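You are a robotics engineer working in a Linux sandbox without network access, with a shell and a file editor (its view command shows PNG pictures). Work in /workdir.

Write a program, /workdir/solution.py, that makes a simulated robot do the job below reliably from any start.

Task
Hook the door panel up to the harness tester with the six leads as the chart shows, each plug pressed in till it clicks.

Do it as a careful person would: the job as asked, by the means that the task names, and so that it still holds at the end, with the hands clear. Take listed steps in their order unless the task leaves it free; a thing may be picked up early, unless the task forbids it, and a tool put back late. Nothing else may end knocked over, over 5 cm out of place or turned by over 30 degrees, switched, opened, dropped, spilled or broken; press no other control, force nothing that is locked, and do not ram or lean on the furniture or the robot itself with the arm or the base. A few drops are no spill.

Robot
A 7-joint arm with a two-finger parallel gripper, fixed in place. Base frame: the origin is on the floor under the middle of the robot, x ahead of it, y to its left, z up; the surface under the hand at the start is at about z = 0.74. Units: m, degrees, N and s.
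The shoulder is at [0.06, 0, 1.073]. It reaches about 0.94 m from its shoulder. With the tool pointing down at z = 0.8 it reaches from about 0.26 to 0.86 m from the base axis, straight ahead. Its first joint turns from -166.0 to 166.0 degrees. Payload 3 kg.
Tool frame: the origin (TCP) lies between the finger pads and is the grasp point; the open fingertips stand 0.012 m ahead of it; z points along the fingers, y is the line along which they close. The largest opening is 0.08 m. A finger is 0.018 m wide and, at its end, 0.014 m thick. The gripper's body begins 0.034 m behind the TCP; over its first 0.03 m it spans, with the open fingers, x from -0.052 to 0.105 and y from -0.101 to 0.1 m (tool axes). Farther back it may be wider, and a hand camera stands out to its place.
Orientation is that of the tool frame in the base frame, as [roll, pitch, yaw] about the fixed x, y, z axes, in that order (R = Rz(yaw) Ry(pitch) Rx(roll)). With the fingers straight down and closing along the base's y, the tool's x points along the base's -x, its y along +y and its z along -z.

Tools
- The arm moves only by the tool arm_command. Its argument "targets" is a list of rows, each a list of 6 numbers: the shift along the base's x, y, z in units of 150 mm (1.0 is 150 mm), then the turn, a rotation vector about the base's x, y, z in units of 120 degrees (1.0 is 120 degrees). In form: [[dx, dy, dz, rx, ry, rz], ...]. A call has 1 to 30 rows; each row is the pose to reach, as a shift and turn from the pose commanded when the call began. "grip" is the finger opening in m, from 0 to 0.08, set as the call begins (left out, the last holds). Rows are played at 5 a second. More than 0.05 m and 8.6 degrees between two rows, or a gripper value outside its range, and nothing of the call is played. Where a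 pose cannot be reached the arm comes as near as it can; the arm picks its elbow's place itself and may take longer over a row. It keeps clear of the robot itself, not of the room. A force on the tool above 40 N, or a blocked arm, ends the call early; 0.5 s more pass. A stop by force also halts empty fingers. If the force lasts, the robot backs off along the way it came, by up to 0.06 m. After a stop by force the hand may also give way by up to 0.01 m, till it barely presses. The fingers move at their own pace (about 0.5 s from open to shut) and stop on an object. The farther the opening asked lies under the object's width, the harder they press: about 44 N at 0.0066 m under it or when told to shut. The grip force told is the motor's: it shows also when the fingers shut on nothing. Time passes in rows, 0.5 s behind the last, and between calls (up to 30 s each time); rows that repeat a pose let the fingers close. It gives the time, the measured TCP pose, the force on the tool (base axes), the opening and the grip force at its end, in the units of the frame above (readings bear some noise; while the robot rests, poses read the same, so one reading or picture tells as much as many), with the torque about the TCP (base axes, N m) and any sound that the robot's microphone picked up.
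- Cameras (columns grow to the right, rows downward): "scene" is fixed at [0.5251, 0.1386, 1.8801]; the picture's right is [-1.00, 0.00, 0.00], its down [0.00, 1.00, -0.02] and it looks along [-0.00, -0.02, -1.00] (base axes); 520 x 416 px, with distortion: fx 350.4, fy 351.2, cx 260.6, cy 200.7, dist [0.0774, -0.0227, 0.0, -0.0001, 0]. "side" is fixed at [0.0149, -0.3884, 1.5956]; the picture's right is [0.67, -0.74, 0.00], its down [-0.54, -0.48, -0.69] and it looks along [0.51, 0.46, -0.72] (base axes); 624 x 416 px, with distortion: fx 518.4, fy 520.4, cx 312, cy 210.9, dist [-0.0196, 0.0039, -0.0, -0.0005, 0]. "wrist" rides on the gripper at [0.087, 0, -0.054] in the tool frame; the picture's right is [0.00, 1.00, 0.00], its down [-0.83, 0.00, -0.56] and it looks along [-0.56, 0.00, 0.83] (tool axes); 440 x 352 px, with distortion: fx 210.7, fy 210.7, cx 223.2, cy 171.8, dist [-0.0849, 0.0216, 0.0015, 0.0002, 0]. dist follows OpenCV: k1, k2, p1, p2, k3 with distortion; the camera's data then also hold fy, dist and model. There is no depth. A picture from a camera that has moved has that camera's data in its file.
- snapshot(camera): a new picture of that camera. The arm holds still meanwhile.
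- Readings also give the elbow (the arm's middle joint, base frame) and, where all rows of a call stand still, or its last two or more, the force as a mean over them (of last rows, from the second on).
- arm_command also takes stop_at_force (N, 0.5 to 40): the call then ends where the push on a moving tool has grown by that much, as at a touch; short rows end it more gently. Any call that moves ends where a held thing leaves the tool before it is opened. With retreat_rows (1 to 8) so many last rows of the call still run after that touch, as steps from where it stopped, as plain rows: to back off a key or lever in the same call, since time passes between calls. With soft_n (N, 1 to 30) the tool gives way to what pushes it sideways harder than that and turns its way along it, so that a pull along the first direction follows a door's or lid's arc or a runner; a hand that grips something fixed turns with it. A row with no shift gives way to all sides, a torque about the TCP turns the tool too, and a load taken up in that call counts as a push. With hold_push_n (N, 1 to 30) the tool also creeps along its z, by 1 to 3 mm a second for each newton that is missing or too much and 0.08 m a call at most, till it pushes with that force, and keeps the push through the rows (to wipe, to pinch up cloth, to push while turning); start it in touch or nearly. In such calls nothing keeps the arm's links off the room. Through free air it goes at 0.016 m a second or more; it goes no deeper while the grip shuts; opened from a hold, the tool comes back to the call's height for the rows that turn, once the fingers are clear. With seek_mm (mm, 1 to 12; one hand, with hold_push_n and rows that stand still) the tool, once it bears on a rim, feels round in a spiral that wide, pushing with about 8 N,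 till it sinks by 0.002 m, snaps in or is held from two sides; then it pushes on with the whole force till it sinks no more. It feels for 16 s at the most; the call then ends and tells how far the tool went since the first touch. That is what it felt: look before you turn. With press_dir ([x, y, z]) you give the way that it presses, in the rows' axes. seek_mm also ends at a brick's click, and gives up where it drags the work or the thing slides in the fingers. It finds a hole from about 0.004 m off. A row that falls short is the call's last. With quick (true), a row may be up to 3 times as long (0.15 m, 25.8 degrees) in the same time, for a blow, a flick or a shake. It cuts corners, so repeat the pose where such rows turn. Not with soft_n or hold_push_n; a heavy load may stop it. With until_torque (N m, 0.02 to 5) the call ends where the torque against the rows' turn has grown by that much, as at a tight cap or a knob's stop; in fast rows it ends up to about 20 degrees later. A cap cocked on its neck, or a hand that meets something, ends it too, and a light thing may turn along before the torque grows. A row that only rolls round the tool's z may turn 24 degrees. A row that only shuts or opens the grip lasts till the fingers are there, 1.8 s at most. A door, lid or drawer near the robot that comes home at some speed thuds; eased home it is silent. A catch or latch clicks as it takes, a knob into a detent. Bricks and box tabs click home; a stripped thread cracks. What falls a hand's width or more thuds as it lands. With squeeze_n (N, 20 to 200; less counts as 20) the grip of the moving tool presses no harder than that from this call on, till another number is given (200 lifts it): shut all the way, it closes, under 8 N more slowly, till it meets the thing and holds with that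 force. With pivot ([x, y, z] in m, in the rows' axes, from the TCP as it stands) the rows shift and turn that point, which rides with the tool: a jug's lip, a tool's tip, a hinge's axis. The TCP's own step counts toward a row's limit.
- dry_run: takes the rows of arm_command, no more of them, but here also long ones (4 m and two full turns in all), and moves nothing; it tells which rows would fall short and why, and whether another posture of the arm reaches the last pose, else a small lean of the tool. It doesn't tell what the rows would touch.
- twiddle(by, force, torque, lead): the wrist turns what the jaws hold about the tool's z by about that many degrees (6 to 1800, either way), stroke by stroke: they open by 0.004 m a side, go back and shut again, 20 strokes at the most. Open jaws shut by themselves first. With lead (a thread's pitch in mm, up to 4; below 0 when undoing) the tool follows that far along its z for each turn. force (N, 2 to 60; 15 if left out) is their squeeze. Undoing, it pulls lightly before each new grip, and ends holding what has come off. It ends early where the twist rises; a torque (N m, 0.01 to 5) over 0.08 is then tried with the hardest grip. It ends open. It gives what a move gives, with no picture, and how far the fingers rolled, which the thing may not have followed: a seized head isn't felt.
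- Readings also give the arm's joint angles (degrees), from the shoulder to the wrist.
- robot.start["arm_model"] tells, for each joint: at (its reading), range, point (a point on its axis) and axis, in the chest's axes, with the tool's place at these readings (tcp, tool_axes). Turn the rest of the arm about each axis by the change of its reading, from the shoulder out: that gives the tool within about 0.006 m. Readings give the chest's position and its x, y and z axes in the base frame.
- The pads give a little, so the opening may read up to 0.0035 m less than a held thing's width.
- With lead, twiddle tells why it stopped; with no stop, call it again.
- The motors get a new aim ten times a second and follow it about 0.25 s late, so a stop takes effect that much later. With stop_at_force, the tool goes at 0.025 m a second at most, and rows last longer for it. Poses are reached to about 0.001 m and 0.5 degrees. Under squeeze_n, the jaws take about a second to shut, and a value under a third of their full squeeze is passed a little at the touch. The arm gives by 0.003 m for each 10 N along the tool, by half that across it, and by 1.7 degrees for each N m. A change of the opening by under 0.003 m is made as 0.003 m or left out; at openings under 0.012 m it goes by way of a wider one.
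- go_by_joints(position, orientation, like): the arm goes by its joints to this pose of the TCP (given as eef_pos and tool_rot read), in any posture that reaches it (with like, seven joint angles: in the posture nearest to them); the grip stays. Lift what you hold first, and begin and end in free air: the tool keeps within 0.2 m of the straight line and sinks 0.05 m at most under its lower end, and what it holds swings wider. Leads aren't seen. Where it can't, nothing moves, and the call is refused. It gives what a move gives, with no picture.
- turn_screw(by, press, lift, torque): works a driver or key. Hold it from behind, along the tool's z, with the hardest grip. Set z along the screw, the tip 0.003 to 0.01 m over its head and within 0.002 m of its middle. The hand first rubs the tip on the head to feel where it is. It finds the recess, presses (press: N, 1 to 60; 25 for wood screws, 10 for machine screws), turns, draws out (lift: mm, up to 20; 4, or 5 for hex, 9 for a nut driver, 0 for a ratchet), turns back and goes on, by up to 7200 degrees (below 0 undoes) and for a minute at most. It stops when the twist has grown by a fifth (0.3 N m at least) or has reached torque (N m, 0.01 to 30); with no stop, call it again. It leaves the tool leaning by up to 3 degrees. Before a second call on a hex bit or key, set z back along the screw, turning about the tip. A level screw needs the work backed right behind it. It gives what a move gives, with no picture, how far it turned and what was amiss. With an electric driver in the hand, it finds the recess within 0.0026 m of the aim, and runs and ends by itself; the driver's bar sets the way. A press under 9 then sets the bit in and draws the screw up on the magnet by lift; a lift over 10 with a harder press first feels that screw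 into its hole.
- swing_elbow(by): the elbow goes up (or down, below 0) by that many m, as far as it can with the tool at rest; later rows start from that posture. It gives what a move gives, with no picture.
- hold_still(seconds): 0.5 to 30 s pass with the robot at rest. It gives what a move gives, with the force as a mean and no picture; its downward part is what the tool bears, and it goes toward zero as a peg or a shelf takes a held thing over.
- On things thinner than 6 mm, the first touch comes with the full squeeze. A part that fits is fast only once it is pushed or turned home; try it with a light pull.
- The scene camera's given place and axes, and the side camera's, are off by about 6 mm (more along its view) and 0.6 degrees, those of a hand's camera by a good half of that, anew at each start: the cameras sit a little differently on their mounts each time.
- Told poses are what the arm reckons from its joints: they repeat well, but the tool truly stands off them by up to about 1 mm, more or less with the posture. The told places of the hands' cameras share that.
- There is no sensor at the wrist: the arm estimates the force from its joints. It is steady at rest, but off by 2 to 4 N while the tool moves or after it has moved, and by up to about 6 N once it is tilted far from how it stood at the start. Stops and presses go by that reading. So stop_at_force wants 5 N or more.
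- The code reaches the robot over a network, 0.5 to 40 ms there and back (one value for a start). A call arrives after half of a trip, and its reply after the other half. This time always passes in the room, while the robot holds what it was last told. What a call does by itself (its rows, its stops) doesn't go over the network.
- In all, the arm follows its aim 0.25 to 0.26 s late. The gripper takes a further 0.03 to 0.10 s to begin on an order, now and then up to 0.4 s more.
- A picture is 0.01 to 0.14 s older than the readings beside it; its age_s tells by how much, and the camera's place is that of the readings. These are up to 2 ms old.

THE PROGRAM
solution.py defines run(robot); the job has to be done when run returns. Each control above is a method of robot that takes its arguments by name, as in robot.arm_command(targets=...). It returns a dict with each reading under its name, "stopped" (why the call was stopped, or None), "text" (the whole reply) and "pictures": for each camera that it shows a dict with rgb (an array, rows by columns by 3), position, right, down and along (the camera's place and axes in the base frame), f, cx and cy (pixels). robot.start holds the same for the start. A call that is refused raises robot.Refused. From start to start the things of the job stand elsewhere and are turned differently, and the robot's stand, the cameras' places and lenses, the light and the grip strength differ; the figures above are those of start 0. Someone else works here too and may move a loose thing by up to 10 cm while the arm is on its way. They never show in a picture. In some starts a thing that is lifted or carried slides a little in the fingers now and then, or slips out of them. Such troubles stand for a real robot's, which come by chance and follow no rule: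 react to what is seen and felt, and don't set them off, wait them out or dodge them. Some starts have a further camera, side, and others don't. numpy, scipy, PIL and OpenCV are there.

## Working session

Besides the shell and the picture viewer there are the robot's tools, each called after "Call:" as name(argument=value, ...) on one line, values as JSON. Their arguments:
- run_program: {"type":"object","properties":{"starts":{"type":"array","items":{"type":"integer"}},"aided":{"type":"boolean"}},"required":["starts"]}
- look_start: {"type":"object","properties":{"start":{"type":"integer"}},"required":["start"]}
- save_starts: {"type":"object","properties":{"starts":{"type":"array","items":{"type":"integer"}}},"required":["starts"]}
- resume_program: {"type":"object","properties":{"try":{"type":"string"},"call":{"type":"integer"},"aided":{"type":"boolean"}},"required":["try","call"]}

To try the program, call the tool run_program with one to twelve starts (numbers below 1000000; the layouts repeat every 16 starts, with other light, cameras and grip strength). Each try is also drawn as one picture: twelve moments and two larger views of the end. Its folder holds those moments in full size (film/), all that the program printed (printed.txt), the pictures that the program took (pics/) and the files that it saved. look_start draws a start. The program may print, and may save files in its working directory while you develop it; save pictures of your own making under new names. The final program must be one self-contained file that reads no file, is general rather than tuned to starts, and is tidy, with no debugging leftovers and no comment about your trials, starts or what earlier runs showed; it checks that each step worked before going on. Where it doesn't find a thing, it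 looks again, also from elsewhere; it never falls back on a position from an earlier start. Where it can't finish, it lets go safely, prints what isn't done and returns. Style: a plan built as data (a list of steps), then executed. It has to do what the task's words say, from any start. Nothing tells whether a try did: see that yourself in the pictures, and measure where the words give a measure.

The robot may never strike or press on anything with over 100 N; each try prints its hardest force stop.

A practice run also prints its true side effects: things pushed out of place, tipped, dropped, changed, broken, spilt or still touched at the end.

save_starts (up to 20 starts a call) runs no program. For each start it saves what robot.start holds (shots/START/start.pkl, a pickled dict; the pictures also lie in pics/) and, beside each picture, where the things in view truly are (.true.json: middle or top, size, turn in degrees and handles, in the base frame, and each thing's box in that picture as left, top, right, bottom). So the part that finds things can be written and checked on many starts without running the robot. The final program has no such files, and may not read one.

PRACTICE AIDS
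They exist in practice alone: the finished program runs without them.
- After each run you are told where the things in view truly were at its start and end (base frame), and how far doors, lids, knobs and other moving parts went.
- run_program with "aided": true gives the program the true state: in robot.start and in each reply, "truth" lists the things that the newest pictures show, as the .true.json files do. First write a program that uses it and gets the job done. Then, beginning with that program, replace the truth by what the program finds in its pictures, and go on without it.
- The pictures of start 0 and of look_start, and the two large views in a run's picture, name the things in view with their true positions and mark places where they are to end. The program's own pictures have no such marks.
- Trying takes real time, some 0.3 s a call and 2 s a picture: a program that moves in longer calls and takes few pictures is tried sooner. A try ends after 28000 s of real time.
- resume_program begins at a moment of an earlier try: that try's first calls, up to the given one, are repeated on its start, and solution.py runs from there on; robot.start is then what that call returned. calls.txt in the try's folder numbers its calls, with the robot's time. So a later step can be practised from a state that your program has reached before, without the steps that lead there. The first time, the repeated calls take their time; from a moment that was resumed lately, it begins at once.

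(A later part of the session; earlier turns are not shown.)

```bash
cd /workdir && sed -n 300,456p src/g_job.py
```

```text
            apart = np.linalg.norm(point - centre)
            for flip, tilt in itertools.product((0, 180), (0, 20, -20, 35, -35) if 0.035 < apart < 0.12 else ()):
                pose, cost = self.set_on(backed(hand(point, direction + flip, tilt), 0.006), opening,
                                         self.bench.floor(point) + 0.0005, clutter)
                options.append((cost + apart * 15 + abs(tilt) / 50 + 3 * max(plug[:3, 2] @ unit(point - centre), 0), pose))
        pose = cheapest(options, lambda pose: self.awkwardness(pose, opening))
        if pose is None:
            raise Trouble("the hand has no room to take the lead")
        self.tried.append(pose)
        self.travel(backed(pose, 0.05), grip=opening)
        self.move(backed(pose, 0.025))
        self.arm.touch(pose)
        self.arm.play([self.arm.pose], grip=0.0, squeeze_n=LIGHT_GRIP)
        if not 0.0008 < self.arm.opening < 0.009:
            raise Trouble("the fingers missed the cable")
        ahead = np.copysign(np.linalg.norm(centre - pose[:3, 3]), apply(inverse(pose), centre)[0])
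        self.hold = Hold((ahead, 0, 0.004), np.copysign(90, ahead), True)
        self.move(shifted(self.arm.pose, Z * 0.06), step=0.02)

    def measure(self, beyond=0):
        """See how the plug sits in the fingers, heeding turns beyond so many degrees; returns the picture."""
        if not is_plug(self.arm.opening):
            raise Trouble(f"the fingers stand at {self.arm.opening:.4f} m: the plug is askew or has slipped out")
        picture = self.snap()
        match, seen = fit_hold(picture, self.arm.pose, self.lead, self.balance, self.hold)
        change = max(abs(seen.angle - self.hold.angle), np.linalg.norm(seen.middle - self.hold.middle) / 0.0005)
        if match > 0.26 and self.hold.angle > -40 and change > beyond:
            self.hold = seen
        return picture

    # ------------------------------------------------------------ standing a plug up

    def walls(self):
        """Top edges to lever a plug's nose against, as (point, outward direction)."""
        for box, y in ((self.bench.tester, 0.06), (self.bench.tester, 0.03), (self.bench.tester, 0.0),
                       (self.bench.panel, -0.035)):
            for side in (-1, 1):
                yield apply(box.pose, (side * BOX_END, y, 0)), box.pose[:3, 0] * side

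    def levering(self, edge, outward, lean, skew):
        """Tool poses that swing the held plug into line by leaning its nose on a wall, and the new hold."""
        hold, sign = self.hold, self.hold.side
        axis = hold.pose[:3, 2]
        lever = (hold.tip - Z * 0.003) @ axis + 0.005
        pivot = hold.tip - axis * lever
        outward = turn(Z, skew) @ outward
        half, across = (0.0035, 0.005) if hold.wide else (0.005, 0.0035)
        edge = edge + outward * across * abs(np.tan(np.radians(skew)))
        lean = min(lean, abs(hold.angle) - UPRIGHT)
        slants = np.linspace(abs(hold.angle) - lean, UPRIGHT, int((abs(hold.angle) - lean - UPRIGHT) / 4) + 2)
        stages = [(slant, lean) for slant in slants] + [(UPRIGHT, a) for a in np.linspace(lean, 0, int(lean / 4) + 2)]
        poses = []
        for slant, tilt in stages:
            sin, cos = np.sin(np.radians(slant)), np.cos(np.radians(slant))
            depth = np.interp(slant, (UPRIGHT, 60), (0.008, 0.015))
            place = edge + outward * (lever * sin + half * cos) + Z * (lever * cos - depth)
            poses.append(hand(place, heading(outward * sign), -sign * tilt) @ frame(-pivot))
        after = Hold(pivot + turn(Y, sign * UPRIGHT)[:, 2] * (lever - TIP), sign * UPRIGHT, hold.wide, sign)
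        return [shifted(poses[0], outward * 0.006)] + poses, after, outward

    def stand_up(self):
        """Turn the held plug until it points along the fingers."""
        anchor, options = self.bench.anchor(self.lead), []
        for (edge, outward), lean, skew in itertools.product(self.walls(), (24, 16, 8, 0), (0, -25, 25)):
            if anchor is None or np.linalg.norm(edge - anchor) < CABLE - 0.085:
                cost = np.linalg.norm(edge - self.arm.position) * 5 + (24 - lean) / 40 + abs(skew) / 50
                options.append((cost + 3 * (outward @ self.bench.outward(self.arm.position) < 0),
                                self.levering(edge, outward, lean, skew)))

        def extra(option):
            poses = option[0]
            if min(self.bench.room(pose, self.hold.width) for pose in poses[::3] + poses[-1:]) < 0.003:
                return np.inf
            return max(self.arm.strain(poses[0]), self.arm.strain(poses[-1]))

        best = cheapest(options, extra)
        if best is None:
            raise Trouble("there is no wall to stand the plug up against")
        poses, after, outward = best
        self.carry(shifted(poses[0], Z * 0.03 + outward * 0.008), TABLE_Z + 0.15)
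        if not self.arm.touch(poses[0]):
            raise Trouble("something was in the way")
        self.move(*poses[1:], squeeze_n=LIGHT_GRIP)
        self.hold = after
        self.move(shifted(self.arm.pose, outward * 0.004), shifted(self.arm.pose, outward * 0.015 + Z * 0.04), step=0.02)
        self.measure()

    # ------------------------------------------------------------ carrying a lead

    def carry(self, goal, z):
        """Take the held plug over to a goal at about this height, as far as its lead allows."""
        start, anchor = self.arm.pose, self.bench.anchor(self.lead)
        for z in (max(z, goal[2, 3]), max(CRUISE_Z, goal[2, 3])):
            across = self.arm.across(start, goal, z, 0.025)
            if min(self.bench.room(pose, WIDE) for pose in across) > 0.01:
                break
        if anchor is not None:
            leash = CABLE - 0.085 - abs(self.hold.middle[0])
            for pose in across:
                apart = np.linalg.norm((pose[:3, 3] - anchor)[:2])
                top = anchor[2] + np.sqrt(max(leash ** 2 - apart ** 2, 0))
                pose[2, 3] = min(z, max(top, min(start[2, 3], goal[2, 3])))
        self.move(*across, goal, step=0.03)

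    def lay_tail(self, place, goal):
        """Lift a free lead clear, lay its hanging end at a place, and come down to the goal."""
        start = self.arm.pose
        over = frame(place + unit(goal[:3, 0] * (1, 1, 0)) * HANG_OFF * self.hold.side, goal[:3, :3])
        z = HANG_Z + 0.17 * (np.linalg.norm((start - over)[:2, 3]) > 0.25)
        self.move(self.arm.at_height(start, HANG_Z), *self.arm.across(start, over, z, 0.027), step=0.03)
        way = goal[:3, 3] - over[:3, 3]
        level = unit(way * (1, 1, 0))
        arc = [shifted(over, radius * (level * np.cos(a) + Z * np.sin(a)))
               for a, radius in zip(np.linspace(np.pi / 2, np.arctan2(way[2], way @ level), 12),
                                    np.linspace(CABLE - 0.06, np.linalg.norm(way), 12))]
        self.move(*(self.arm.at_height(pose, pose[2, 3]) for pose in arc), goal, step=0.025)

    def put_down(self):
        """Lay the held plug on a clear part of the table, away from where it lay."""
        sockets, shunned = self.bench.sockets_of(self.lead), self.tried[-1][:3, 3] * (1, 1, 0) + Z * TABLE_Z
        if sockets:
            place = self.bench.tail_place(*sockets[0], [self.lead], shunned)[1]
            nose = heading(place - self.bench.anchor(self.lead))
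        else:
            place = self.bench.lead_place(self.arm.position, [self.lead], shunned)[1]
            nose = heading(-self.bench.outward(place))
        topple, options = not self.hold.wide and abs(self.hold.angle) < SLANT, []
        for swing, lean in itertools.product(range(-135, 181, 45), (30, 15, 0)):
            tilt = np.clip(90 - abs(self.hold.angle), 0, lean) * self.hold.side
            facing, cost = nose + swing + 180 * (self.hold.side > 0), abs(swing) / 90 - abs(tilt) / 60
            if topple:
                facing, tilt, cost = nose + swing, -self.hold.angle, abs(abs(swing) - 90) / 30
            options.append((cost, hand(place + Z * (0.05 + 0.011 * topple), facing, tilt) @ frame(-self.hold.middle)))
        goal = cheapest(options, lambda pose: self.awkwardness(shifted(pose, Z * -0.035), 0.03))
        if goal is None:
            goal = hand(place + Z * 0.06, heading(place))
        if sockets:
            self.carry(goal, CRUISE_Z)
        else:
            self.lay_tail(place + self.bench.outward(place) * 0.14, goal)
        self.last_seen[self.lead], self.tried = place, []
        self.arm.touch(shifted(goal, Z * -0.035))
        if topple:
            self.release()
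            way = self.arm.pose[:3, 1] * -np.sign(self.arm.pose[:3, 1] @ turn(Z, nose)[:, 0])
            self.arm.touch(shifted(self.arm.pose, way * 0.025))

    def release(self):
        """Open the fingers a little."""
        if self.arm.opening < WIDE + 0.003 or self.hold:
            self.arm.play([self.arm.pose], grip=max(self.arm.opening, THICK) + 0.012)
        self.hold = None

    def let_go(self):
        """Open the fingers and raise the hand upright, turning it free of any cable that it catches."""
        self.release()
        clear, facing = backed(self.arm.pose, 0.035), self.arm.parts(self.arm.pose)[1]
```

```bash
cd /workdir && cat src/a_base.py src/b_arm.py
```

```text
"""Hook the door panel up to the harness tester with six leads, as the chart shows."""
import collections
import itertools

import cv2
import numpy as np
from scipy.optimize import least_squares, linear_sum_assignment, minimize
from scipy.spatial.transform import Rotation

# Sizes of the parts, in m.
TABLE_Z = 0.74
PITCH = 0.056                       # from socket to socket
RING = 0.0145                       # radius of the dark ring round a socket
SOCKET_X = (np.arange(6) - 2.5) * PITCH
BOX_END = 0.178                     # half length of either box
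HEIGHT = {"tester": 0.060, "panel": 0.034}
DEPTH = {"tester": (-0.028, 0.086), "panel": (-0.108, 0.026)}   # about the socket row

X, Y, Z = np.eye(3)
DOWN = np.diag([-1.0, 1.0, -1.0])


class Trouble(Exception):
    """A step did not work; the message says what was seen or felt."""


# ---------------------------------------------------------------- geometry

def turn(axis, degrees):
    return Rotation.from_rotvec(np.asarray(axis, float) * degrees, degrees=True).as_matrix()


def frame(position=(0, 0, 0), rotation=np.eye(3)):
    pose = np.eye(4)
    pose[:3, :3], pose[:3, 3] = rotation, position
    return pose


def nudge(six):
    """The frame of a shift (m) and a rotation vector (rad)."""
    return frame(six[:3], cv2.Rodrigues(np.array(six[3:6], float))[0])


def apply(pose, points):
    return np.asarray(points, float) @ pose[:3, :3].T + pose[:3, 3]


def inverse(pose):
    return frame(-pose[:3, :3].T @ pose[:3, 3], pose[:3, :3].T)


def shifted(pose, by):
    return frame(pose[:3, 3] + by, pose[:3, :3])


def unit(vector):
    return vector / np.linalg.norm(vector)


def heading(vector):
    return np.degrees(np.arctan2(vector[1], vector[0]))


def wrap(degrees, low=-180.0):
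    return (degrees - low) % 360.0 + low


def angle_between(a, b):
    return np.degrees(np.arccos(np.clip(unit(a) @ unit(b), -1, 1)))


def hand(position, facing, tilt=0.0):
    """A tool pose whose camera looks toward the heading `facing`; tilt > 0 raises the camera."""
    return frame(position, turn(Z, facing) @ turn(Y, tilt) @ DOWN)


def plane_points(pose, xs, ys):
    """A grid of points in a frame's x-y plane, rows along ys."""
    x, y = np.meshgrid(xs, ys)
    return apply(pose, np.stack([x, y, np.zeros_like(x)], -1))


def climb(merit, start, spread, rounds, count, keep):
    """The values near start that have the most merit, by sampling ever closer round the best."""
    random = np.random.default_rng(0)
    mean, shape = np.array(start, float), np.diag(np.square(spread))
    best = mean
    for _ in range(rounds):
        values = random.multivariate_normal(mean, shape, count)
        values[:2] = mean, best
        elite = values[np.argsort(-merit(values))[:keep]]
        best, shape = elite[0], 0.3 * shape + 0.7 * (elite - mean).T @ (elite - mean) / keep
        mean = elite.mean(0)
    return best


# ---------------------------------------------------------------- pictures

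class Picture:
    """A picture with its camera model; `mount` corrects the camera's told place."""

    def __init__(self, data, mount=np.eye(4)):
        self.rgb = np.asarray(data["rgb"], np.float32)
        self.grey = self.rgb.mean(2)
        axes = Rotation.from_matrix(np.array([data["right"], data["down"], data["along"]]).T)
        self.told = frame(data["position"], axes.as_matrix())
        self.pose = self.told @ mount
        self.focal = np.array([data["f"], data.get("fy", data["f"])])
        self.centre = np.array([data["cx"], data["cy"]])
        self.dist = np.array(data.get("dist", np.zeros(5)), float)

    def project(self, points, pose=None):
        local = apply(inverse(self.pose if pose is None else pose), points)
        depth = np.maximum(local[..., 2], 1e-3)
        x, y = np.clip(local[..., 0] / depth, -9, 9), np.clip(local[..., 1] / depth, -9, 9)
        k1, k2, p1, p2, k3 = self.dist
        r2 = np.minimum(x * x + y * y, 3.0)
        radial = 1 + r2 * (k1 + r2 * (k2 + r2 * k3))
        u = x * radial + 2 * p1 * x * y + p2 * (r2 + 2 * x * x)
        v = y * radial + 2 * p2 * x * y + p1 * (r2 + 2 * y * y)
        return np.stack([u, v], -1) * self.focal + self.centre

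    def rays(self, pixels):
        matrix = np.array([[self.focal[0], 0, self.centre[0]],
                           [0, self.focal[1], self.centre[1]], [0, 0, 1]])
        flat = cv2.undistortPointsIter(np.array(pixels, float).reshape(-1, 1, 2), matrix,
                                       self.dist, None, None, (3, 20, 1e-9)).reshape(-1, 2)
        rays = np.c_[flat, np.ones(len(flat))] @ self.pose[:3, :3].T
        return rays / np.linalg.norm(rays, axis=1, keepdims=True)

    def on_level(self, pixels, z):
        """Where the pixels' rays meet a level plane; rays that miss it end far away."""
        eye, rays = self.pose[:3, 3], self.rays(pixels)
        return eye + rays * (z - eye[2]) / np.minimum(rays[:, 2:], -1e-3)

    def sample(self, image, points, outside=0.0):
        """An image of this picture's size, read where a 2-D array of points shows."""
        pixels = self.project(points).astype(np.float32)
        return cv2.remap(image, pixels[..., 0], pixels[..., 1], cv2.INTER_LINEAR,
                         borderValue=(outside,) * 3)


# ---------------------------------------------------------------- the two boxes

class Box:
    """A box with six sockets. Its frame: on the top amid the row, x to the right, y away."""

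    def __init__(self, name, x, y, z, yaw):
        self.name = name
        self.place = np.array([x, y, z, yaw], float)
        self.face = None                                        # the print on its top

    @property
    def pose(self):
        return frame(self.place[:3], turn(Z, self.place[3]))

    @property
    def sockets(self):
        return apply(self.pose, np.outer(SOCKET_X, X))

    @property
    def away(self):
        return self.place[3] + 90


def ring_pattern(step, blur, reach):
    """How a socket looks from above: a dark ring round a dark hole."""
    count = int(round(reach / step))
    fine = (np.arange((2 * count + 1) * 5) - (5 * count + 2)) * step / 5
    radius = np.hypot(*np.meshgrid(fine, fine))
    light = 1.0 - (np.abs(radius - RING + 0.0008) < 0.0009) - (radius < 0.0048)
    light = cv2.GaussianBlur(light.astype(np.float32), (0, 0), blur / step * 5)
    return np.ascontiguousarray(light[2::5, 2::5])


def socket_rows(picture, name):
    """Rows of six sockets at the height of the named box, best first, as (score, Box, light)."""
    step, z = 0.002, TABLE_Z + HEIGHT[name]
    xs, ys = np.arange(0.1, 0.9, step), np.arange(-0.7, 0.7, step)
    top = picture.sample(picture.grey, plane_points(frame(Z * z), xs, ys))
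    pixel = (picture.pose[2, 3] - z) / picture.focal[0]
    pattern = ring_pattern(step, 0.7 * pixel, 0.018)
    half = len(pattern) // 2
    padded = cv2.copyMakeBorder(top, half, half, half, half, cv2.BORDER_REPLICATE)
    match = cv2.matchTemplate(padded, pattern, cv2.TM_CCOEFF_NORMED)
    mean = cv2.blur(top, (15, 15))
    match[cv2.blur(top * top, (15, 15)) - mean ** 2 < (0.06 * mean) ** 2 + 4] = 0
    peaks = np.argwhere((match == cv2.dilate(match, np.ones((9, 9)))) & (match > 0.4))
    peaks = peaks[np.argsort(-match[tuple(peaks.T)])[:80]]
    near = cv2.dilate(match, np.ones((3, 3)))
    rows = []
    for a, b in itertools.combinations(peaks, 2):
        if abs(np.linalg.norm(a - b) * step / (5 * PITCH) - 1) < 0.03:
            cells = tuple(np.rint(np.linspace(a, b, 6)).astype(int).T)
            middle = np.array([xs[0], ys[0]]) + (a + b)[::-1] / 2 * step
            yaw = wrap(heading((b - a)[::-1]) - heading(middle), -180) % 180 - 180 + heading(middle)
            score = (near[cells].mean() + near[cells].min()) / 2
            rows.append((score, Box(name, *middle, z, yaw), np.median(mean[cells])))
    return sorted(rows, key=lambda row: -row[0])


# ---------------------------------------------------------------- the arm

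class Arm:
    """Moves the tool and keeps the newest readings."""

    def __init__(self, robot):
        self.robot, self.state = robot, robot.start
        self.model = robot.start["arm_model"]
        self.chest = frame(robot.start["chest position"], np.array(robot.start["chest axes"]).T)
        self.correction = np.eye(4)
        self.clicked, self.pops = False, 0                      # plugs heard going home and coming out
        self.told_mount = inverse(self.pose) @ Picture(robot.start["pictures"]["wrist"]).told

    @property
    def pose(self):
        rotation = Rotation.from_euler("xyz", self.state["tool_rot"], degrees=True)
        return frame(self.state["eef_pos"], rotation.as_matrix())

    @property
    def position(self):
        return self.pose[:3, 3]

    @property
    def opening(self):
        return self.state["opening"]

    def snap(self, camera="wrist"):
        data = self.robot.snapshot(camera=camera)["pictures"][camera]
        return Picture(data, self.correction if camera == "wrist" else np.eye(4))

    def viewpoint(self, target, distance, facing, tilt):
        """The tool pose that has the target in the clear part of the hand's picture."""
        camera = hand((0, 0, 0), facing, tilt) @ self.told_mount
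        return hand(target - apply(camera, unit(Z - 0.2 * Y) * distance), facing, tilt)

    def forward(self, joints):
        """The tool pose at these joint angles, and its Jacobian."""
        pose, axes, points = self.chest, [], []
        for axis, point, change in zip(self.model["axis"], self.model["point"],
                                       joints - np.array(self.model["at"])):
            axes.append(pose[:3, :3] @ axis)
            points.append(apply(pose, point))
            spin = cv2.Rodrigues(np.radians(change) * np.array(axis))[0]
            pose = pose @ frame(point - spin @ point, spin)
        pose = pose @ frame(self.model["tcp"], np.array(self.model["tool_axes"]).T)
        return pose, np.vstack([np.cross(axes, pose[:3, 3] - np.array(points)).T, np.transpose(axes)])

    def posture(self, pose):
        """Joint angles for a pose with the elbow up, or None where there are none."""
        azimuth, facing, _ = self.parts(pose)
        joints = np.array([azimuth, 20, 0, 115, 0, 45, azimuth - facing])
        for _ in range(30):
            now, jacobian = self.forward(joints)
            error = np.r_[pose[:3, 3] - now[:3, 3],
                          cv2.Rodrigues(pose[:3, :3] @ now[:3, :3].T)[0].ravel()]
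            if np.abs(error).max() < 1e-3:
                low, high = np.array(self.model["range"]).T
                return joints if np.all((joints > low + 4) & (joints < high - 4)) else None
            scaled = jacobian * [1, 1, 0.5, 1, 0.5, 1, 1]
            step = scaled.T @ np.linalg.solve(scaled @ scaled.T + 1e-4 * np.eye(6), error)
            step = np.degrees(step) * [1, 1, 0.5, 1, 0.5, 1, 1]
            joints = joints + step * min(1.0, 20 / np.abs(step).max())
        return None

    def strain(self, pose):
        """How awkward a pose is for the arm: 0 is easy, infinite is out of reach."""
        joints = self.posture(pose)
        if joints is None:
            return np.inf
        excess = [abs(joints[4]) - 50, abs(joints[6] + 45) - 140, 40 - joints[3], joints[3] - 148, 20 - joints[5]]
        return np.maximum(excess, 0) @ (1, 1, 1, 2.5, 2.5) / 30

    def at_height(self, pose, z):
        """The pose at another height, drawn in where the arm is too short for it."""
        pose = shifted(pose, Z * (z - pose[2, 3]))
        arm = apply(pose, Z * -0.21) - apply(self.chest, self.model["point"][1])
        level = arm * (1, 1, 0)
        return shifted(pose, -unit(level) * max(np.linalg.norm(level) - np.sqrt(0.775 ** 2 - 1.2 * arm[2] ** 2), 0))

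    @staticmethod
    def parts(pose):
        """A pose's azimuth, its facing within the wrist's range, and its lean."""
        azimuth = heading(pose[:3, 3])
        upright = Rotation.from_matrix(pose[:3, :3] @ DOWN)
        _, _, z, w = upright.as_quat()
        facing = wrap(2 * np.degrees(np.arctan2(z, w)), azimuth - 135)
        lean = (Rotation.from_matrix(turn(Z, -facing)) * upright).as_rotvec(degrees=True)
        return azimuth, facing, lean

    def line(self, start, goal, step=0.04):
        """Poses from start to goal that turn the way the wrist can."""
        (_, facing0, lean0), (_, facing1, lean1) = self.parts(start), self.parts(goal)
        swing = np.hypot(facing1 - facing0, np.linalg.norm(lean1 - lean0))
        count = int(max(np.linalg.norm(goal[:3, 3] - start[:3, 3]) / step, swing / 7.5)) + 1
        return [frame(start[:3, 3] + share * (goal[:3, 3] - start[:3, 3]),
                      turn(Z, facing0 + share * (facing1 - facing0))
                      @ turn(lean0 + share * (lean1 - lean0), 1.0) @ DOWN)
                for share in np.arange(1, count + 1) / count]

    def across(self, start, goal, z, step):
        """Poses from above start to above goal at this height, all within reach."""
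        first = self.at_height(start, z)
        return [first] + [self.at_height(pose, z) for pose in self.line(first, self.at_height(goal, z), step)]

    def play(self, poses, **options):
        """Run through the poses; returns why the arm stopped early, or None."""
        while poses:
            start, rows = self.pose, []
            for pose in poses[:30]:
                spin = Rotation.from_matrix(pose[:3, :3] @ start[:3, :3].T).as_rotvec(degrees=True)
                if np.linalg.norm(spin) > 165 and rows:
                    break
                rows.append([*((pose[:3, 3] - start[:3, 3]) / 0.15).tolist(), *(spin / 120).tolist()])
            self.state = self.robot.arm_command(targets=rows, **options)
            self.clicked |= any(word in str(self.state.get("heard")) for word in ("snap", "click"))
            self.pops += str(self.state.get("heard")).count("pop")
            poses = poses[len(rows):]
            if self.state["stopped"]:
                return self.state["stopped"]
            if poses and np.linalg.norm(self.position - start[:3, 3] - np.array(rows[-1][:3]) * 0.15) > 0.006:
                return "fell short"
        return None

    def go(self, *goals, step=0.04, **options):
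        poses, start = [], self.pose
        for goal in goals:
            poses += self.line(start, goal, step)
            start = goal
        return self.play(poses, **options)

    def touch(self, *goals, step=0.04, force=10):
        """A slow move that ends at a touch; returns whether it arrived."""
        self.go(*goals, step=step, stop_at_force=force)
        return np.linalg.norm(self.position - goals[-1][:3, 3]) < 0.004

    def press(self, force, rows=5, **options):
        """Push straight down from where the tool stands."""
        self.play([self.pose] * rows, hold_push_n=force, press_dir=[0, 0, -1], **options)

    def ease(self):
        """Take the load off a tool that presses down or pulls up."""
        push = self.state["contact_force"][2]
        if abs(push) > 5:
            self.play([shifted(self.pose, Z * 0.0003 * push)] * 2)

    @property
    def twisted(self):
        """Whether the shoulder has wandered off its plain posture."""
        return abs(self.state["joint angles"][2]) > 25

    def untwist(self, pose):
        """Take up the plain posture at a pose high in free air."""
        self.state = self.robot.go_by_joints(
            position=pose[:3, 3].tolist(), like=self.posture(pose).tolist(),
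            orientation=Rotation.from_matrix(pose[:3, :3]).as_euler("xyz", degrees=True).tolist())
```

```bash
cd /workdir && cat src/c_boxes.py src/e_z_hold.py src/f_bench.py
```

```text
def find_boxes(picture):
    """Both boxes roughly, from one picture that shows all twelve sockets."""
    for score, tester, light in socket_rows(picture, "tester")[:2]:
        for other, panel, dim in socket_rows(picture, "panel")[:3]:
            x, y, _ = apply(inverse(tester.pose), panel.place[:3])
            if min(score, other) > 0.6 and light > dim and abs(x) < 0.1 and -0.2 < y < -0.05:
                return tester, panel
    return None


def ring_sightings(picture, box):
    """The pixels of the box's sockets that this picture shows clearly, by socket."""
    step, found = 0.0005, {}
    offsets = np.arange(-54, 55) * step
    for index, socket in enumerate(box.sockets):
        place = frame(socket, box.pose[:3, :3])
        patch = picture.sample(picture.grey, plane_points(place, offsets, offsets), np.nan)
        sight = socket - picture.pose[:3, 3]
        if np.isnan(patch[18:-18, 18:-18]).any() or angle_between(sight, -Z) > 55:
            continue
        pattern = ring_pattern(step, 0.7 * np.linalg.norm(sight) / picture.focal[0], 0.017)
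        match = cv2.matchTemplate(np.nan_to_num(patch), pattern, cv2.TM_CCOEFF_NORMED)
        _, best, _, (column, row) = cv2.minMaxLoc(match[1:-1, 1:-1])
        if best > 0.65:
            peak = [centre + 1 - (len(match) - 1) / 2 + (c - a) / (2 * (2 * b - a - c) + 1e-9)
                    for centre, (a, b, c) in ((column, match[row + 1, column:column + 3]),
                                              (row, match[row:row + 3, column + 1]))]
            found[index] = picture.project(apply(place, np.r_[peak, 0] * step))
    return found


def socket_offset(picture, box, index):
    """How far a socket lies from where it is thought to be, by the rings in one picture."""
    rings = ring_sightings(picture, box)
    if not rings:
        return np.zeros(3)
    offsets = picture.on_level(list(rings.values()), box.place[2]) - box.sockets[list(rings)]
    weights = (np.linalg.norm(offsets, axis=1) < 0.003) / (1 + np.abs(np.array(list(rings)) - index)) ** 2
    return weights @ offsets / (weights.sum() + 0.02)


def cable_side(picture, socket):
    """The level direction from a socket to the cables that cross its ring, or None where the ring is whole."""
    angles = np.arange(0, 360, 5)
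    ways = np.array([turn(Z, angle)[:, 0] for angle in angles])
    spokes = picture.sample(picture.rgb, socket + ways[:, None] * np.linspace(RING - 0.004, RING + 0.0025, 14)[:, None])
    bright = spokes.max(2)
    ring = bright[:, 3:-3].min(1)
    depth = 1 - ring / (np.minimum(bright[:, :4].max(1), bright[:, -4:].max(1)) + 1)
    tinted = ((bright - spokes.min(2)) / (bright + 15))[:, 5:-5].mean(1) > 0.42
    crossed = angles[(depth < 0.4 * np.median(depth)) | tinted]
    if not len(crossed):
        return None
    return -ways[np.abs(wrap(angles[:, None] - crossed)).min(1).argmax()]


def adjust(pictures, boxes):
    """Fit the boxes and the hand camera's mounting to all pictures; returns the mounting."""
    spread = np.array([0.004] * 3 + [0.008] * 3)
    values = np.r_[np.zeros(6), boxes[0].place, boxes[1].place]
    for _ in range(3):
        seen = [(picture, which, ring_sightings(picture, box))
                for picture in pictures for which, box in enumerate(boxes)]
        seen = [entry for entry in seen if entry[2]]

        def misfit(v):
            sockets = [Box("", *v[6:10]).sockets, Box("", *v[10:]).sockets]
            errors = [picture.project(sockets[which][list(rings)], picture.told @ nudge(v[:6]))
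                      - list(rings.values()) for picture, which, rings in seen]
            return np.r_[np.concatenate(errors).ravel() / 0.5, v[:6] / spread]

        if sum(len(rings) for _, _, rings in seen) < 30:
            raise Trouble("too few sockets showed in the pictures")
        fit = least_squares(misfit, values, loss="soft_l1", x_scale="jac")
        values = fit.x
        boxes[0].place, boxes[1].place = values[6:10], values[10:]
        for picture in pictures:
            picture.pose = picture.told @ nudge(values[:6])
    if np.median(np.abs(fit.fun)) > 2.0:
        raise Trouble("the pictures disagree on where the sockets are")
    return nudge(values[:6])


def top_print(picture, box, yaw=0.0, margin=0):
    """The print on a box's top, at 2 mm a pixel and evened out for light; NaN where it is not in view."""
    near, far = DEPTH[box.name]
    xs, ys = (low + 0.002 * np.arange(-margin, round((high - low) / 0.002) + margin)
              for low, high in ((0.006 - BOX_END, BOX_END - 0.004), (max(near, -0.05) + 0.006, far - 0.004)))
    grey = picture.sample(picture.grey, plane_points(box.pose @ frame(rotation=turn(Z, yaw)), xs, ys), np.nan)
    seen = np.isfinite(grey).astype(np.float32)
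    light = np.log(np.nan_to_num(grey) + 10) * seen
    fine, coarse = (cv2.GaussianBlur(light, (0, 0), blur) / (cv2.GaussianBlur(seen, (0, 0), blur) + 1e-6)
                    for blur in (0.8, 4))
    return np.where(seen, np.clip(fine - coarse, -0.3, 0.3), np.float32(np.nan))


def follow(picture, box):
    """Find a box again by its print if the picture shows that it has been shifted."""
    def best_match(yaw, margin):
        match = cv2.matchTemplate(np.nan_to_num(top_print(picture, box, yaw, margin)), box.face, cv2.TM_CCORR_NORMED)
        _, score, _, place = cv2.minMaxLoc(match)
        return score, yaw, (np.array(place) - margin) * 0.002

    if np.isnan(top_print(picture, box)).mean() > 0.5 or angle_between(box.place[:3] - picture.pose[:3, 3], -Z) > 55:
        return
    stayed = best_match(0, 0)[0]
    if stayed < 0.55:
        score, yaw, shift = max((best_match(yaw, 60) for yaw in range(-30, 31)), key=lambda match: match[0])
        if score > max(0.45, stayed + 0.12):
            box.place[3] += yaw
            box.place[:2] += box.pose[:2, :2] @ shift
            print(f"the {box.name} has been shifted by {np.linalg.norm(shift):.3f} m")


# ---------------------------------------------------------------- the plug in the fingers

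CHAMFER = 0.0016                    # of the body's edges


class Hold:
    """How a plug sits between the fingers: its middle, its angle toward the camera, the side held.
    `side` is 1 where the cable leaves away from the camera, else -1."""

    def __init__(self, middle, angle, wide, side=1):
        self.middle, self.angle, self.wide = np.array(middle, float), angle, wide
        self.side = np.sign(angle) if abs(angle) > 15 else side

    @property
    def pose(self):
        return frame(self.middle, turn(Y, self.angle) @ turn(Z, 0 if self.wide else 90))

    @property
    def tip(self):
        return apply(self.pose, Z * TIP)

    @property
    def width(self):
        return WIDE if self.wide else THICK

    @property
    def overlap(self):
        """How much of the plug's side lies on a pad, in square millimetres."""
        pad = plane_points(frame(rotation=turn(X, 90)), np.arange(-0.0085, 0.009, 0.001), np.arange(-0.0085, 0.012, 0.001))
        x, _, z = np.abs(apply(inverse(frame(self.middle, turn(Y, self.angle))), pad)).T
        return np.sum((x < (THICK + WIDE - self.width) / 2 - 0.001) & (z < LONG / 2 - 0.001))


def steps(image):
    """How much an image rises downward and rightward, as a share of its level there."""
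    image = cv2.GaussianBlur(np.maximum(image, 0), (0, 0), 0.7)
    level = cv2.dilate(image, np.ones((7, 7))) + 6
    return [cv2.Sobel(image, -1, dx, 1 - dx, ksize=3) / level / 4 for dx in (0, 1)]


def edge_matcher(picture, tool, colour, balance, wide):
    """A function that tells how well each edge of a plug shows, for rows of (middle, angle) in the tool's frame."""
    rgb = picture.rgb * np.float32(balance)
    tone = np.float32(CHROMA[colour]) - 1 / 3 if colour in CHROMA else np.full(3, 1 / 3, np.float32)
    (down, right), (lighter, _) = steps(rgb @ (tone / np.abs(tone).sum())), steps(rgb.mean(2))
    front, side, nose = (THICK / 2, WIDE / 2, 0.0035) if wide else (WIDE / 2, THICK / 2, 0.005)
    body = np.array([(x * (front - CHAMFER * cut), z * (LONG / 2 - CHAMFER * (1 - cut)))
                     for x in (1, -1) for z in (1, -1) for cut in (0, 1)])
    middle, flanks = (-0.0008, 0.0008), (0.0018 - side, side - 0.0018)

    def matches(values):
        spin = Rotation.from_rotvec(np.outer(values[:, 3], Y), degrees=True).as_matrix()

        def pixels(section, ys):
            points = np.array([(x, y, z) for y in ys for x, z in section])
            spots = picture.project(apply(tool, points @ spin.transpose(0, 2, 1) + values[:, None, :3]))
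            return spots.reshape(len(values), len(ys), len(section), 2).astype(np.float32)

        def edge(section, ys, choose):
            spots = pixels(section, ys)
            return np.take_along_axis(spots, choose(spots[..., 1:], 2)[:, :, None], 2)[:, :, 0]

        def read(image, spots):
            return cv2.remap(image, spots[..., 0], spots[..., 1], cv2.INTER_CUBIC).mean(1)

        def unless_hidden(match, upper, lower):
            return 0.15 + (match - 0.15) * np.clip((lower - upper)[:, 0, 1] / 3, 0, 1)

        tip = edge([(nose, TIP), (-nose, TIP)], (-0.002, 0, 0.002), np.argmin)
        brow = edge([*body[:2], (nose, LONG / 2)], middle, np.argmin)
        collar = edge([*body[2:4], (SLEEVE[0], -LONG / 2)], middle, np.argmax)
        cuff = edge([SLEEVE[1:]], middle, np.argmax)
        sides = pixels([(front - 0.001, z) for z in np.linspace(-0.01, 0.01, 5)], (-side, side))
        return np.array([unless_hidden(-read(lighter, tip), tip[:, 1:], brow[:, :1]), read(down, brow),
                         read(down, edge(body, flanks, np.argmin)), -read(down, edge(body, flanks, np.argmax)),
                         -read(down, collar), unless_hidden(read(down, cuff), collar, cuff),
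                         read(right, sides[:, 0]), -read(right, sides[:, 1])])

    return matches


def fit_hold(picture, tool, colour, balance, guess):
    """The hold whose edges best match the picture, as (match, Hold); a good match is over 0.25."""
    matches, expected = edge_matcher(picture, tool, colour, balance, guess.wide), np.r_[guess.middle, guess.angle]

    def merit(values):
        surprise = (((values - expected) / (0.003, 0.0005, 0.003, 8)) ** 2).sum(1)
        return matches(values).sum(0) - 0.12 * np.log1p(surprise / 3)

    fits = np.array([climb(merit, expected, (0.0025, 0.0004, 0.0025, 7), 8, 1200, 40)]
                    + [climb(merit, (0, 0, 0.012, angle), (0.005, 0.0004, 0.005, 15), 9, 1200, 30)
                       for angle in (-60, -20, 15, 50, 85)])
    best = fits[merit(fits).argmax()]
    return matches(best[None]).mean(), Hold(best[:3], best[3], guess.wide, guess.side)


def fit_rise(picture, seat, colour, balance, wide):
    """How far a plug stands above its seat, a frame amid the plug when it is home, as (match, rise)."""
    matches = edge_matcher(picture, seat, colour, balance, wide)

    def merit(values):
        return matches(values)[1:].sum(0) - 0.1 * ((values / (0.0004, 0.0008, 0.02, 2)) ** 2).sum(1)

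    best = climb(merit, (0, 0, -0.002, 0), (0.0005, 0.0008, 0.003, 2), 6, 800, 30)
    return matches(best[None])[1:].mean(), -best[2]


# ---------------------------------------------------------------- room for the hand

def skin(low, high, step):
    """Points on the surface of a block."""
    axes = [np.linspace(a, b, int(abs(b - a) / step) + 2) for a, b in zip(low, high)]
    points = np.array(list(itertools.product(*axes)))
    return points[(np.isclose(points, low) | np.isclose(points, high)).any(1)]


HAND_BODY = np.vstack([skin((-0.023, -0.101, -0.046), (0.023, 0.101, -0.034), 0.012),     # palm
                       skin((-0.033, -0.103, -0.100), (0.033, 0.103, -0.046), 0.018),
                       skin((-0.054, -0.025, -0.100), (-0.033, 0.025, -0.044), 0.012),    # its back
                       skin((0.060, -0.030, -0.100), (0.106, 0.030, -0.056), 0.012),      # camera
                       skin((-0.05, -0.05, -0.28), (0.05, 0.05, -0.10), 0.03)])           # wrist
FINGER = np.vstack([skin((-0.009, 0, -0.009), (0.009, 0.014, 0.012), 0.007),
                    skin((-0.0105, 0.002, -0.034), (0.0105, 0.025, -0.016), 0.012)])
CABLE = 0.345                       # from plug to plug
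TAIL_REACH = 0.245                  # how far from its socket a lead's other plug can lie
TABLE = (-0.55, -0.2), (0.55, 0.4)  # the part of the table that is worked on, about the panel's sockets


def finger_points(opening):
    return np.vstack([FINGER + Y * opening / 2, (FINGER + Y * opening / 2) * (1, -1, 1)])


class Bench:
    """What stands on the table, and which sockets hold a plug."""

    def __init__(self, tester, panel, chart):
        self.tester, self.panel, self.chart = tester, panel, chart
        self.seated = {}                                        # (box, socket) -> colour
        yaw = panel.place[3] + wrap(tester.place[3] - panel.place[3]) / 2
        self.top = frame((*panel.place[:2], TABLE_Z), turn(Z, yaw))
        self.spots = plane_points(self.top, *(np.arange(low, high, 0.004) for low, high in zip(*TABLE)))
        self.litter = {}                                        # colour -> the spots its lead covers

    @property
    def boxes(self):
        return self.tester, self.panel

    @staticmethod
    def bounds(box):
        near, far = DEPTH[box.name]
        return np.array((-BOX_END, near, -HEIGHT[box.name])), np.array((BOX_END, far, 0))

    def sockets_of(self, colour):
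        return [(box, index) for (box, index), other in self.seated.items() if other == colour]

    def anchor(self, colour):
        """Where the lead leaves its plugged end, if it has one."""
        return next((box.sockets[index] + Z * 0.035 for box, index in self.sockets_of(colour)), None)

    def outward(self, point):
        """The direction from the boxes to the end of the table that this point is nearer to."""
        return self.top[:3, 0] * np.copysign(1, apply(inverse(self.top), point)[0])

    def floor(self, point):
        """The height of what lies under a point."""
        for box in self.boxes:
            (low, high), local = self.bounds(box), apply(inverse(box.pose), point)
            if np.all((low < local)[:2] & (local < high)[:2]):
                return box.place[2]
        return TABLE_Z

    def solids(self):
        """Everything rigid, and whatever may stand beyond the table's ends, as (frame, low corner, high corner)."""
        width, height = CHART_SIZE
        foot = frame(self.chart[:3, 3], turn(Z, heading(self.chart[:3, 0])))
        solids = [(box.pose, *self.bounds(box)) for box in self.boxes]
        solids += [(self.panel.pose, (-0.17, -0.103, 0), (0.16, -0.058, 0.021)),
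                   (self.chart, (-width / 2 - 0.005, 0, -0.03), (width / 2 + 0.005, height + 0.005, 0.008)),
                   (foot, (-width / 2 - 0.005, 0, 0), (width / 2 + 0.005, 0.18, 0.006)),
                   (self.top, (TABLE[1][0], -1, -1), (1, 1, 1)), (self.top, (-1, -1, -1), (TABLE[0][0], 1, 1))]
        return solids + [(box.pose, (SOCKET_X[i] - x, -y, 0), (SOCKET_X[i] + x, y, top)) for box, i in self.seated
                         for x, y, top in ((WIDE / 2, THICK / 2, LONG), (SLEEVE[1], SLEEVE[1], LONG / 2 - SLEEVE[2]))]

    def clearance(self, points):
        """How far the points stay from the things on the table."""
        gaps = []
        for pose, low, high in self.solids():
            local = apply(inverse(pose), points)
            gaps.append(np.maximum(low - local, local - high).max(-1).min())
        return min(gaps)

    def room(self, pose, opening):
        """How far the hand stays from those things and, but for its fingers, from a lying plug."""
        body, fingers = apply(pose, HAND_BODY), apply(pose, finger_points(opening))
        return min(self.clearance(np.vstack([body, fingers])), body[:, 2].min() - TABLE_Z - 0.012)

    def is_free(self, pose, margin):
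        """Whether the open hand is clear of all things and does not reach down between the plugged leads."""
        x, y, z = apply(inverse(self.top) @ pose, finger_points(0.08)).T
        among_cables = self.seated and np.any((np.abs(x) < BOX_END + 0.02) & (np.abs(y - 0.05) < 0.15) & (z < 0.2))
        return not among_cables and self.room(pose, 0.08) > margin

    def note_litter(self, views):
        """Update where the leads lie on the table."""
        spots = self.spots + Z * 0.005
        seen = np.min([view.picture.sample(view.open, spots) for view in views], 0) > 0.9
        for colour in views[0].colour:
            covered = np.min([view.picture.sample(cv2.dilate(view.own(colour), np.ones((3, 3))), spots)
                              for view in views], 0)
            self.litter[colour] = np.where(seen, covered, self.litter.get(colour, 0))

    def clear_place(self, places, ignored):
        """The best of some (cost, place on the table) by how near other leads lie, as (cost, place)."""
        litter = sum(spots for colour, spots in self.litter.items() if colour not in ignored) + 0 * self.spots[..., 0]
        return min(((cost + 0.02 * np.sum(litter * np.exp(-np.sum((self.spots - place) ** 2, -1) / 0.035 ** 2))
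                     + 20 * max(np.linalg.norm(place[:2]) - 0.74, 0.42 - np.linalg.norm(place[:2]), 0)
                     + 20 * max(0.08 - self.clearance(place[None] + Z * 0.003), 0), place)
                    for cost, place in places), key=lambda option: option[0])

    def tail_place(self, box, index, ignored, shunned=None):
        """Where the loose end of a lead that is in this socket can rest, as (cost, place)."""
        socket, places = np.r_[box.sockets[index][:2], TABLE_Z], []
        for angle, short in itertools.product(range(-36, 37, 4), (0, 0.025, 0.05)):
            place = socket + turn(Z, angle) @ self.outward(socket) * (TAIL_REACH - short)
            y = apply(inverse(self.top), place)[1]
            if y > -0.09 and (shunned is None or np.linalg.norm(place - shunned) > 0.04):
                places.append((abs(angle) / 90 + max(y - 0.08, 0) * 10 + short * 5, place))
        return self.clear_place(places, ignored)

    def lead_place(self, near, ignored, shunned):
        """Where the held plug of a free lead can be laid, as (cost, place)."""
        places = [apply(self.top, (x, y, 0)) for x in (-0.34, -0.28, 0.28, 0.34) for y in np.arange(-0.04, 0.17, 0.03)]
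        return self.clear_place([(2 * np.linalg.norm(place - near), place) for place in places
                                 if np.linalg.norm(place - shunned) > 0.04], ignored)

    def mask(self, view):
        """Tell a view where fixed things, or things off the table, may show in a lead's colour."""
        rows, columns = view.open.shape
        pixels = np.stack(np.meshgrid(np.arange(1.5, columns, 4), np.arange(1.5, rows, 4)), -1)
        local = apply(inverse(self.top), view.picture.on_level(pixels, TABLE_Z))[:, :2]
        on_table = np.all((local > TABLE[0]) & (local < TABLE[1]), 1).reshape(pixels.shape[:2])
        for telling in view.telling.values():
            telling *= cv2.resize(on_table.astype(np.float32), (columns, rows))
        width, height = CHART_SIZE
        view.blank(apply(self.chart, block((-width / 2 - 0.005, -0.003, -0.02), (width / 2 + 0.005, height + 0.01, 0))),
                   view.telling.values())
        view.blank(apply(self.tester.pose, block((-0.17, 0.048, 0), (0.02, 0.086, 0))), [view.telling["blue"]])
        view.blank(apply(self.panel.pose, block((0.06, -0.10, 0), (0.105, -0.06, 0.018))),
                   [view.telling["orange"], view.telling["yellow"]])
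        for box in self.boxes:
            low, high = self.bounds(box)
            view.blank(apply(box.pose, block(low - 0.002, high + 0.002)), [view.telling["white"]])
```

```bash
cd /workdir && sed -n 284,300p src/g_job.py; grep -h "left the tool\|leaves the tool\|held thing" runs/0{2,3}*/notes.txt | sed -e 's/call [0-9]* //' | cut -c1-150 | sort | uniq -c | sort -rn | head -20; ls runs | tail -30; grep -n "^LONG\|^WIDE\|^THICK\|^TIP\|^SLEEVE" -A0 src/*.py
```

```text
        self.come_round(seen @ inverse(plug) @ pose, hold, opening)
        self.arm.play([self.arm.pose], grip=0.0, squeeze_n=LIGHT_GRIP)
        width = self.arm.opening
        if not THICK - 0.002 < width < np.hypot(THICK, WIDE) + 0.001:
            raise Trouble(f"the fingers closed to {width:.4f} m, which is no plug")
        self.hold = Hold(hold.middle, hold.angle, width > (THICK + WIDE) / 2 - 0.0003)
        self.move(shifted(self.arm.pose, Z * 0.06), step=0.02)
        self.hold.wide = self.arm.opening > (THICK + WIDE) / 2 - 0.0003
        self.measure(beyond=10)

    def pinch(self, plug):
        """Take the lead by its cable, close to a plug that the hand cannot get at."""
        centre, views, opening, options = plug[:3, 3], self.views, 0.022, []
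        self.look_at(centre, 0.23, tilt=45)
        clutter = [(view.picture, view.clutter()) for view in views]
        for point, direction in cable_runs(views + self.views, self.lead, centre, 0.13):
            apart = np.linalg.norm(point - centre)
      1 !! orange lead into tester socket 6: the arm stopped: stopped in row 3: the held thing left the tool; the commanded pose is now the measured one
      1 !! blue lead into tester socket 4: the arm stopped: stopped in row 3: the held thing left the tool; the commanded pose is now the measured one
      1 !! blue lead into tester socket 4: the arm stopped: stopped in row 1: the held thing left the tool; the commanded pose is now the measured one
      1    thumb/feel_rise/touch F [1, 0, 2] stopped in row 2: the held thing left the tool; the commanded pose is   []
      1    thumb F [1, -1, 2] stopped in row 1: the held thing left the tool; the commanded pose is   []
      1    fetch/pick F [3, -1, -1] stopped in row 3: the held thing left the tool; the commanded pose is   []
      1    fetch/pick F [0, 0, 0] stopped in row 3: the held thing left the tool; the commanded pose is   []
      1    exp/seat/thumb F [2, 0, 0] stopped in row 2: the held thing left the tool; the commanded pose is   []
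015_start9
016_start10
016_start12
017_start16
017_start17
017_start18
017_start19
017_start20
017_start21
017_start22
017_start23
017_start24
017_start25
017_start26
017_start27
018_start16
019_start16
020_start16
021_start16
022_start16
022_start19
023_start21
023_start22
024_start22
025_start22
026_start22
027_start22
028_start22
029_start22
030_start22
src/e_plugs.py:6:THICK, WIDE, LONG = 0.015, 0.018, 0.028
src/e_plugs.py:7:TIP = 0.0245                        # from the body's middle to the end of the nose
--
src/e_plugs.py:9:SLEEVE = (0.0038, 0.0022, -0.022)   # its radius at the body and at its end, and where it ends
--
src/g_job.py:16:THICKEST = 0.0042                   # one that stands on a cable is lower than this
```

```bash
cd /workdir && grep -B6 -A6 "left the tool" runs/022_start*/notes.txt runs/023_start*/notes.txt runs/021*/notes.txt runs/020*/notes.txt runs/019*/notes.txt runs/018*/notes.txt 2>/dev/null | cut -c1-220 | head -70; sed -n 272,285p src/g_job.py
```

```text
runs/022_start16/notes.txt-   call 191 thumb F [-9, -5, 27]   []
runs/022_start16/notes.txt-   call 192 thumb F [-6, -3, 15]   []
runs/022_start16/notes.txt-   call 193 thumb/feel_rise/touch F [-1, -1, 1] stopped in row 3: the force on the tool changed by as much as was aske  []
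runs/022_start16/notes.txt-  felt@193 1.1
runs/022_start16/notes.txt-== blue tester 4 call 196 t 405 q [32, -4, -3, 135, -1, 50, 36]
runs/022_start16/notes.txt-  grasp@200 plug [-0.248, 0.06, 0.009] r 0.68 head 130 pitch 0 xup 0.00 | ang 90 w0 lean 12 open 26 of 1 err []
runs/022_start16/notes.txt:   call 206 fetch/pick F [0, 0, 0] stopped in row 3: the held thing left the tool; the commanded pose is   []
runs/022_start16/notes.txt:!! blue lead into tester socket 4: the arm stopped: stopped in row 3: the held thing left the tool; the commanded pose is now the measured one
runs/022_start16/notes.txt-  put down at [-0.28, 0.01] call 208
runs/022_start16/notes.txt-== blue tester 4 call 212 t 441 q [-7, -12, 24, 119, 5, 72, -2]
runs/022_start16/notes.txt-  grasp@220 plug [-0.235, 0.077, 0.007] r 0.68 head 110 pitch 0 xup 1.00 | ang 90 w1 lean 12 open 29 of 1 err []
runs/022_start16/notes.txt-  hold@227 [1.0, 0.4, 15.3] 86 w1 ov59 guess [5.0, 12.0] 90 match 0.34 used 
runs/022_start16/notes.txt-  hold@232 [-12.1, -0.4, 21.5] 23 w1 ov0 guess [-4.0, 22.0] 12 match 0.41 used 
runs/022_start16/notes.txt-!! blue lead into tester socket 4: held like this, the plug cannot go into its socket
--
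runs/022_start16/notes.txt-   call 692 thumb F [-5, -7, 28]   []
runs/022_start16/notes.txt-   call 693 thumb F [-1, -5, 16]   []
runs/022_start16/notes.txt-   call 694 thumb/feel_rise/touch F [2, -2, 0] stopped in row 4: the force on the tool changed by as much as was aske  []
runs/022_start16/notes.txt-  felt@694 1.2
runs/022_start16/notes.txt-== orange tester 6 call 697 t 1407 q [31, -10, -9, 141, -2, 49, 30]
runs/022_start16/notes.txt-  grasp@701 plug [0.238, 0.044, 0.007] r 0.52 head -119 pitch 0 xup 1.00 | ang 80 w1 lean 16 open 29 of 2 err [[-0.5, -1.1, 0.5]]
runs/022_start16/notes.txt:   call 707 fetch/pick F [3, -1, -1] stopped in row 3: the held thing left the tool; the commanded pose is   []
runs/022_start16/notes.txt:!! orange lead into tester socket 6: the arm stopped: stopped in row 3: the held thing left the tool; the commanded pose is now the measured one
runs/022_start16/notes.txt-  put down at [0.28, 0.08] call 710
runs/022_start16/notes.txt-== orange tester 6 call 713 t 1442 q [38, -11, -18, 119, -4, 72, 5]
runs/022_start16/notes.txt-  grasp@721 plug [0.232, 0.037, 0.007] r 0.51 head -128 pitch 0 xup 1.00 | ang 80 w1 lean 16 open 29 of 2 err [[0.6, -1.1, 0.5]]
runs/022_start16/notes.txt-   call 725 pick/come_round/touch F [0, -1, -1] stopped in row 1: the force on the tool changed by as much as was aske  []
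runs/022_start16/notes.txt-  hold@731 [3.3, -0.4, 17.0] 77 w1 ov41 guess [3.0, 14.0] 80 match 0.37 KEPT | err [-2.7, 0.7, -1.6] tilt 90 true 90
runs/022_start16/notes.txt-  hold@736 [-8.4, 0.4, 22.1] 19 w1 ov14 guess [-5.0, 22.0] 12 match 0.38 used | err [-0.7, 0.6, -1.1] tilt 19 true 20
--
runs/023_start22/notes.txt-  grasp@258 plug [-0.314, 0.072, 0.016] r 0.64 head -153 pitch -1 xup 0.88 | ang 60 w1 lean 30 open 31 of 1 err []
runs/023_start22/notes.txt-  hold@265 [9.6, 0.3, 11.6] 33 w1 ov120 guess [4.0, 7.0] 60 match 0.40 used 
runs/023_start22/notes.txt-  hold@270 [1.6, 0.2, 16.0] 4 w1 ov117 guess [1.0, 14.0] 4 match 0.16 KEPT 
runs/023_start22/notes.txt-  hold@273 [4.7, 0.1, 13.8] -1 w1 ov121 guess [1.0, 14.0] 4 match 0.34 used 
runs/023_start22/notes.txt-   call 278 enter F [-3, -3, 5] stopped in row 5: it sank and bears again, or is held from two sides;   [0.6, 0.7, -11.5]
runs/023_start22/notes.txt-  hold@279 [4.6, 0.1, 14.1] -0 w1 ov121 guess [5.0, 14.0] -1 match 0.28 KEPT 
runs/023_start22/notes.txt:   call 283 thumb/feel_rise/touch F [1, 0, 2] stopped in row 2: the held thing left the tool; the commanded pose is   []
runs/023_start22/notes.txt-  felt@283 11.4
runs/023_start22/notes.txt-   call 284 thumb F [0, -4, 27]  snap []
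runs/023_start22/notes.txt-   call 285 thumb/ease F [2, -2, 9]   []
runs/023_start22/notes.txt:   call 286 thumb F [1, -1, 2] stopped in row 1: the held thing left the tool; the commanded pose is   []
runs/023_start22/notes.txt:!! blue lead into tester socket 4: the arm stopped: stopped in row 1: the held thing left the tool; the commanded pose is now the measured one
runs/023_start22/notes.txt-   call 292 recover/park/untwist F [1, 0, 1]   []
runs/023_start22/notes.txt-== blue tester 4 call 292 t 674 q [46, -7, 3, 115, 0, 72, 4]
runs/023_start22/notes.txt-   call 301 thumb/feel_rise/touch F [2, 0, 2] stopped in row 15: the force on the tool changed by as much as was ask  []
runs/023_start22/notes.txt-  felt@301 2.7
runs/023_start22/notes.txt-   call 302 revisit/thumb F [-1, -5, 28]   []
runs/023_start22/notes.txt-   call 303 revisit/thumb/ease F [2, -1, 11]   []
        raise Trouble("something was in the way")

    def pick(self, grasp, plugs):
        pose, hold, opening, plug = grasp
        self.tried.append(pose)
        for x, y, _ in apply(inverse(pose), [other[:3, 3] for other in plugs]):
            if abs(x) < 0.025 and 0.02 < abs(y) < opening / 2 + 0.025:
                pose = pose @ frame(Y * -np.copysign(0.002, y))
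        self.travel(backed(pose, 0.05), grip=opening)
        score, seen = PlugFit([self.view()], self.lead).near(plug)
        if score < 0.3 or np.linalg.norm((seen - plug)[:3, 3]) > 0.007:
            raise Trouble("the plug is no longer where it lay")
        self.come_round(seen @ inverse(plug) @ pose, hold, opening)
        self.arm.play([self.arm.pose], grip=0.0, squeeze_n=LIGHT_GRIP)
```

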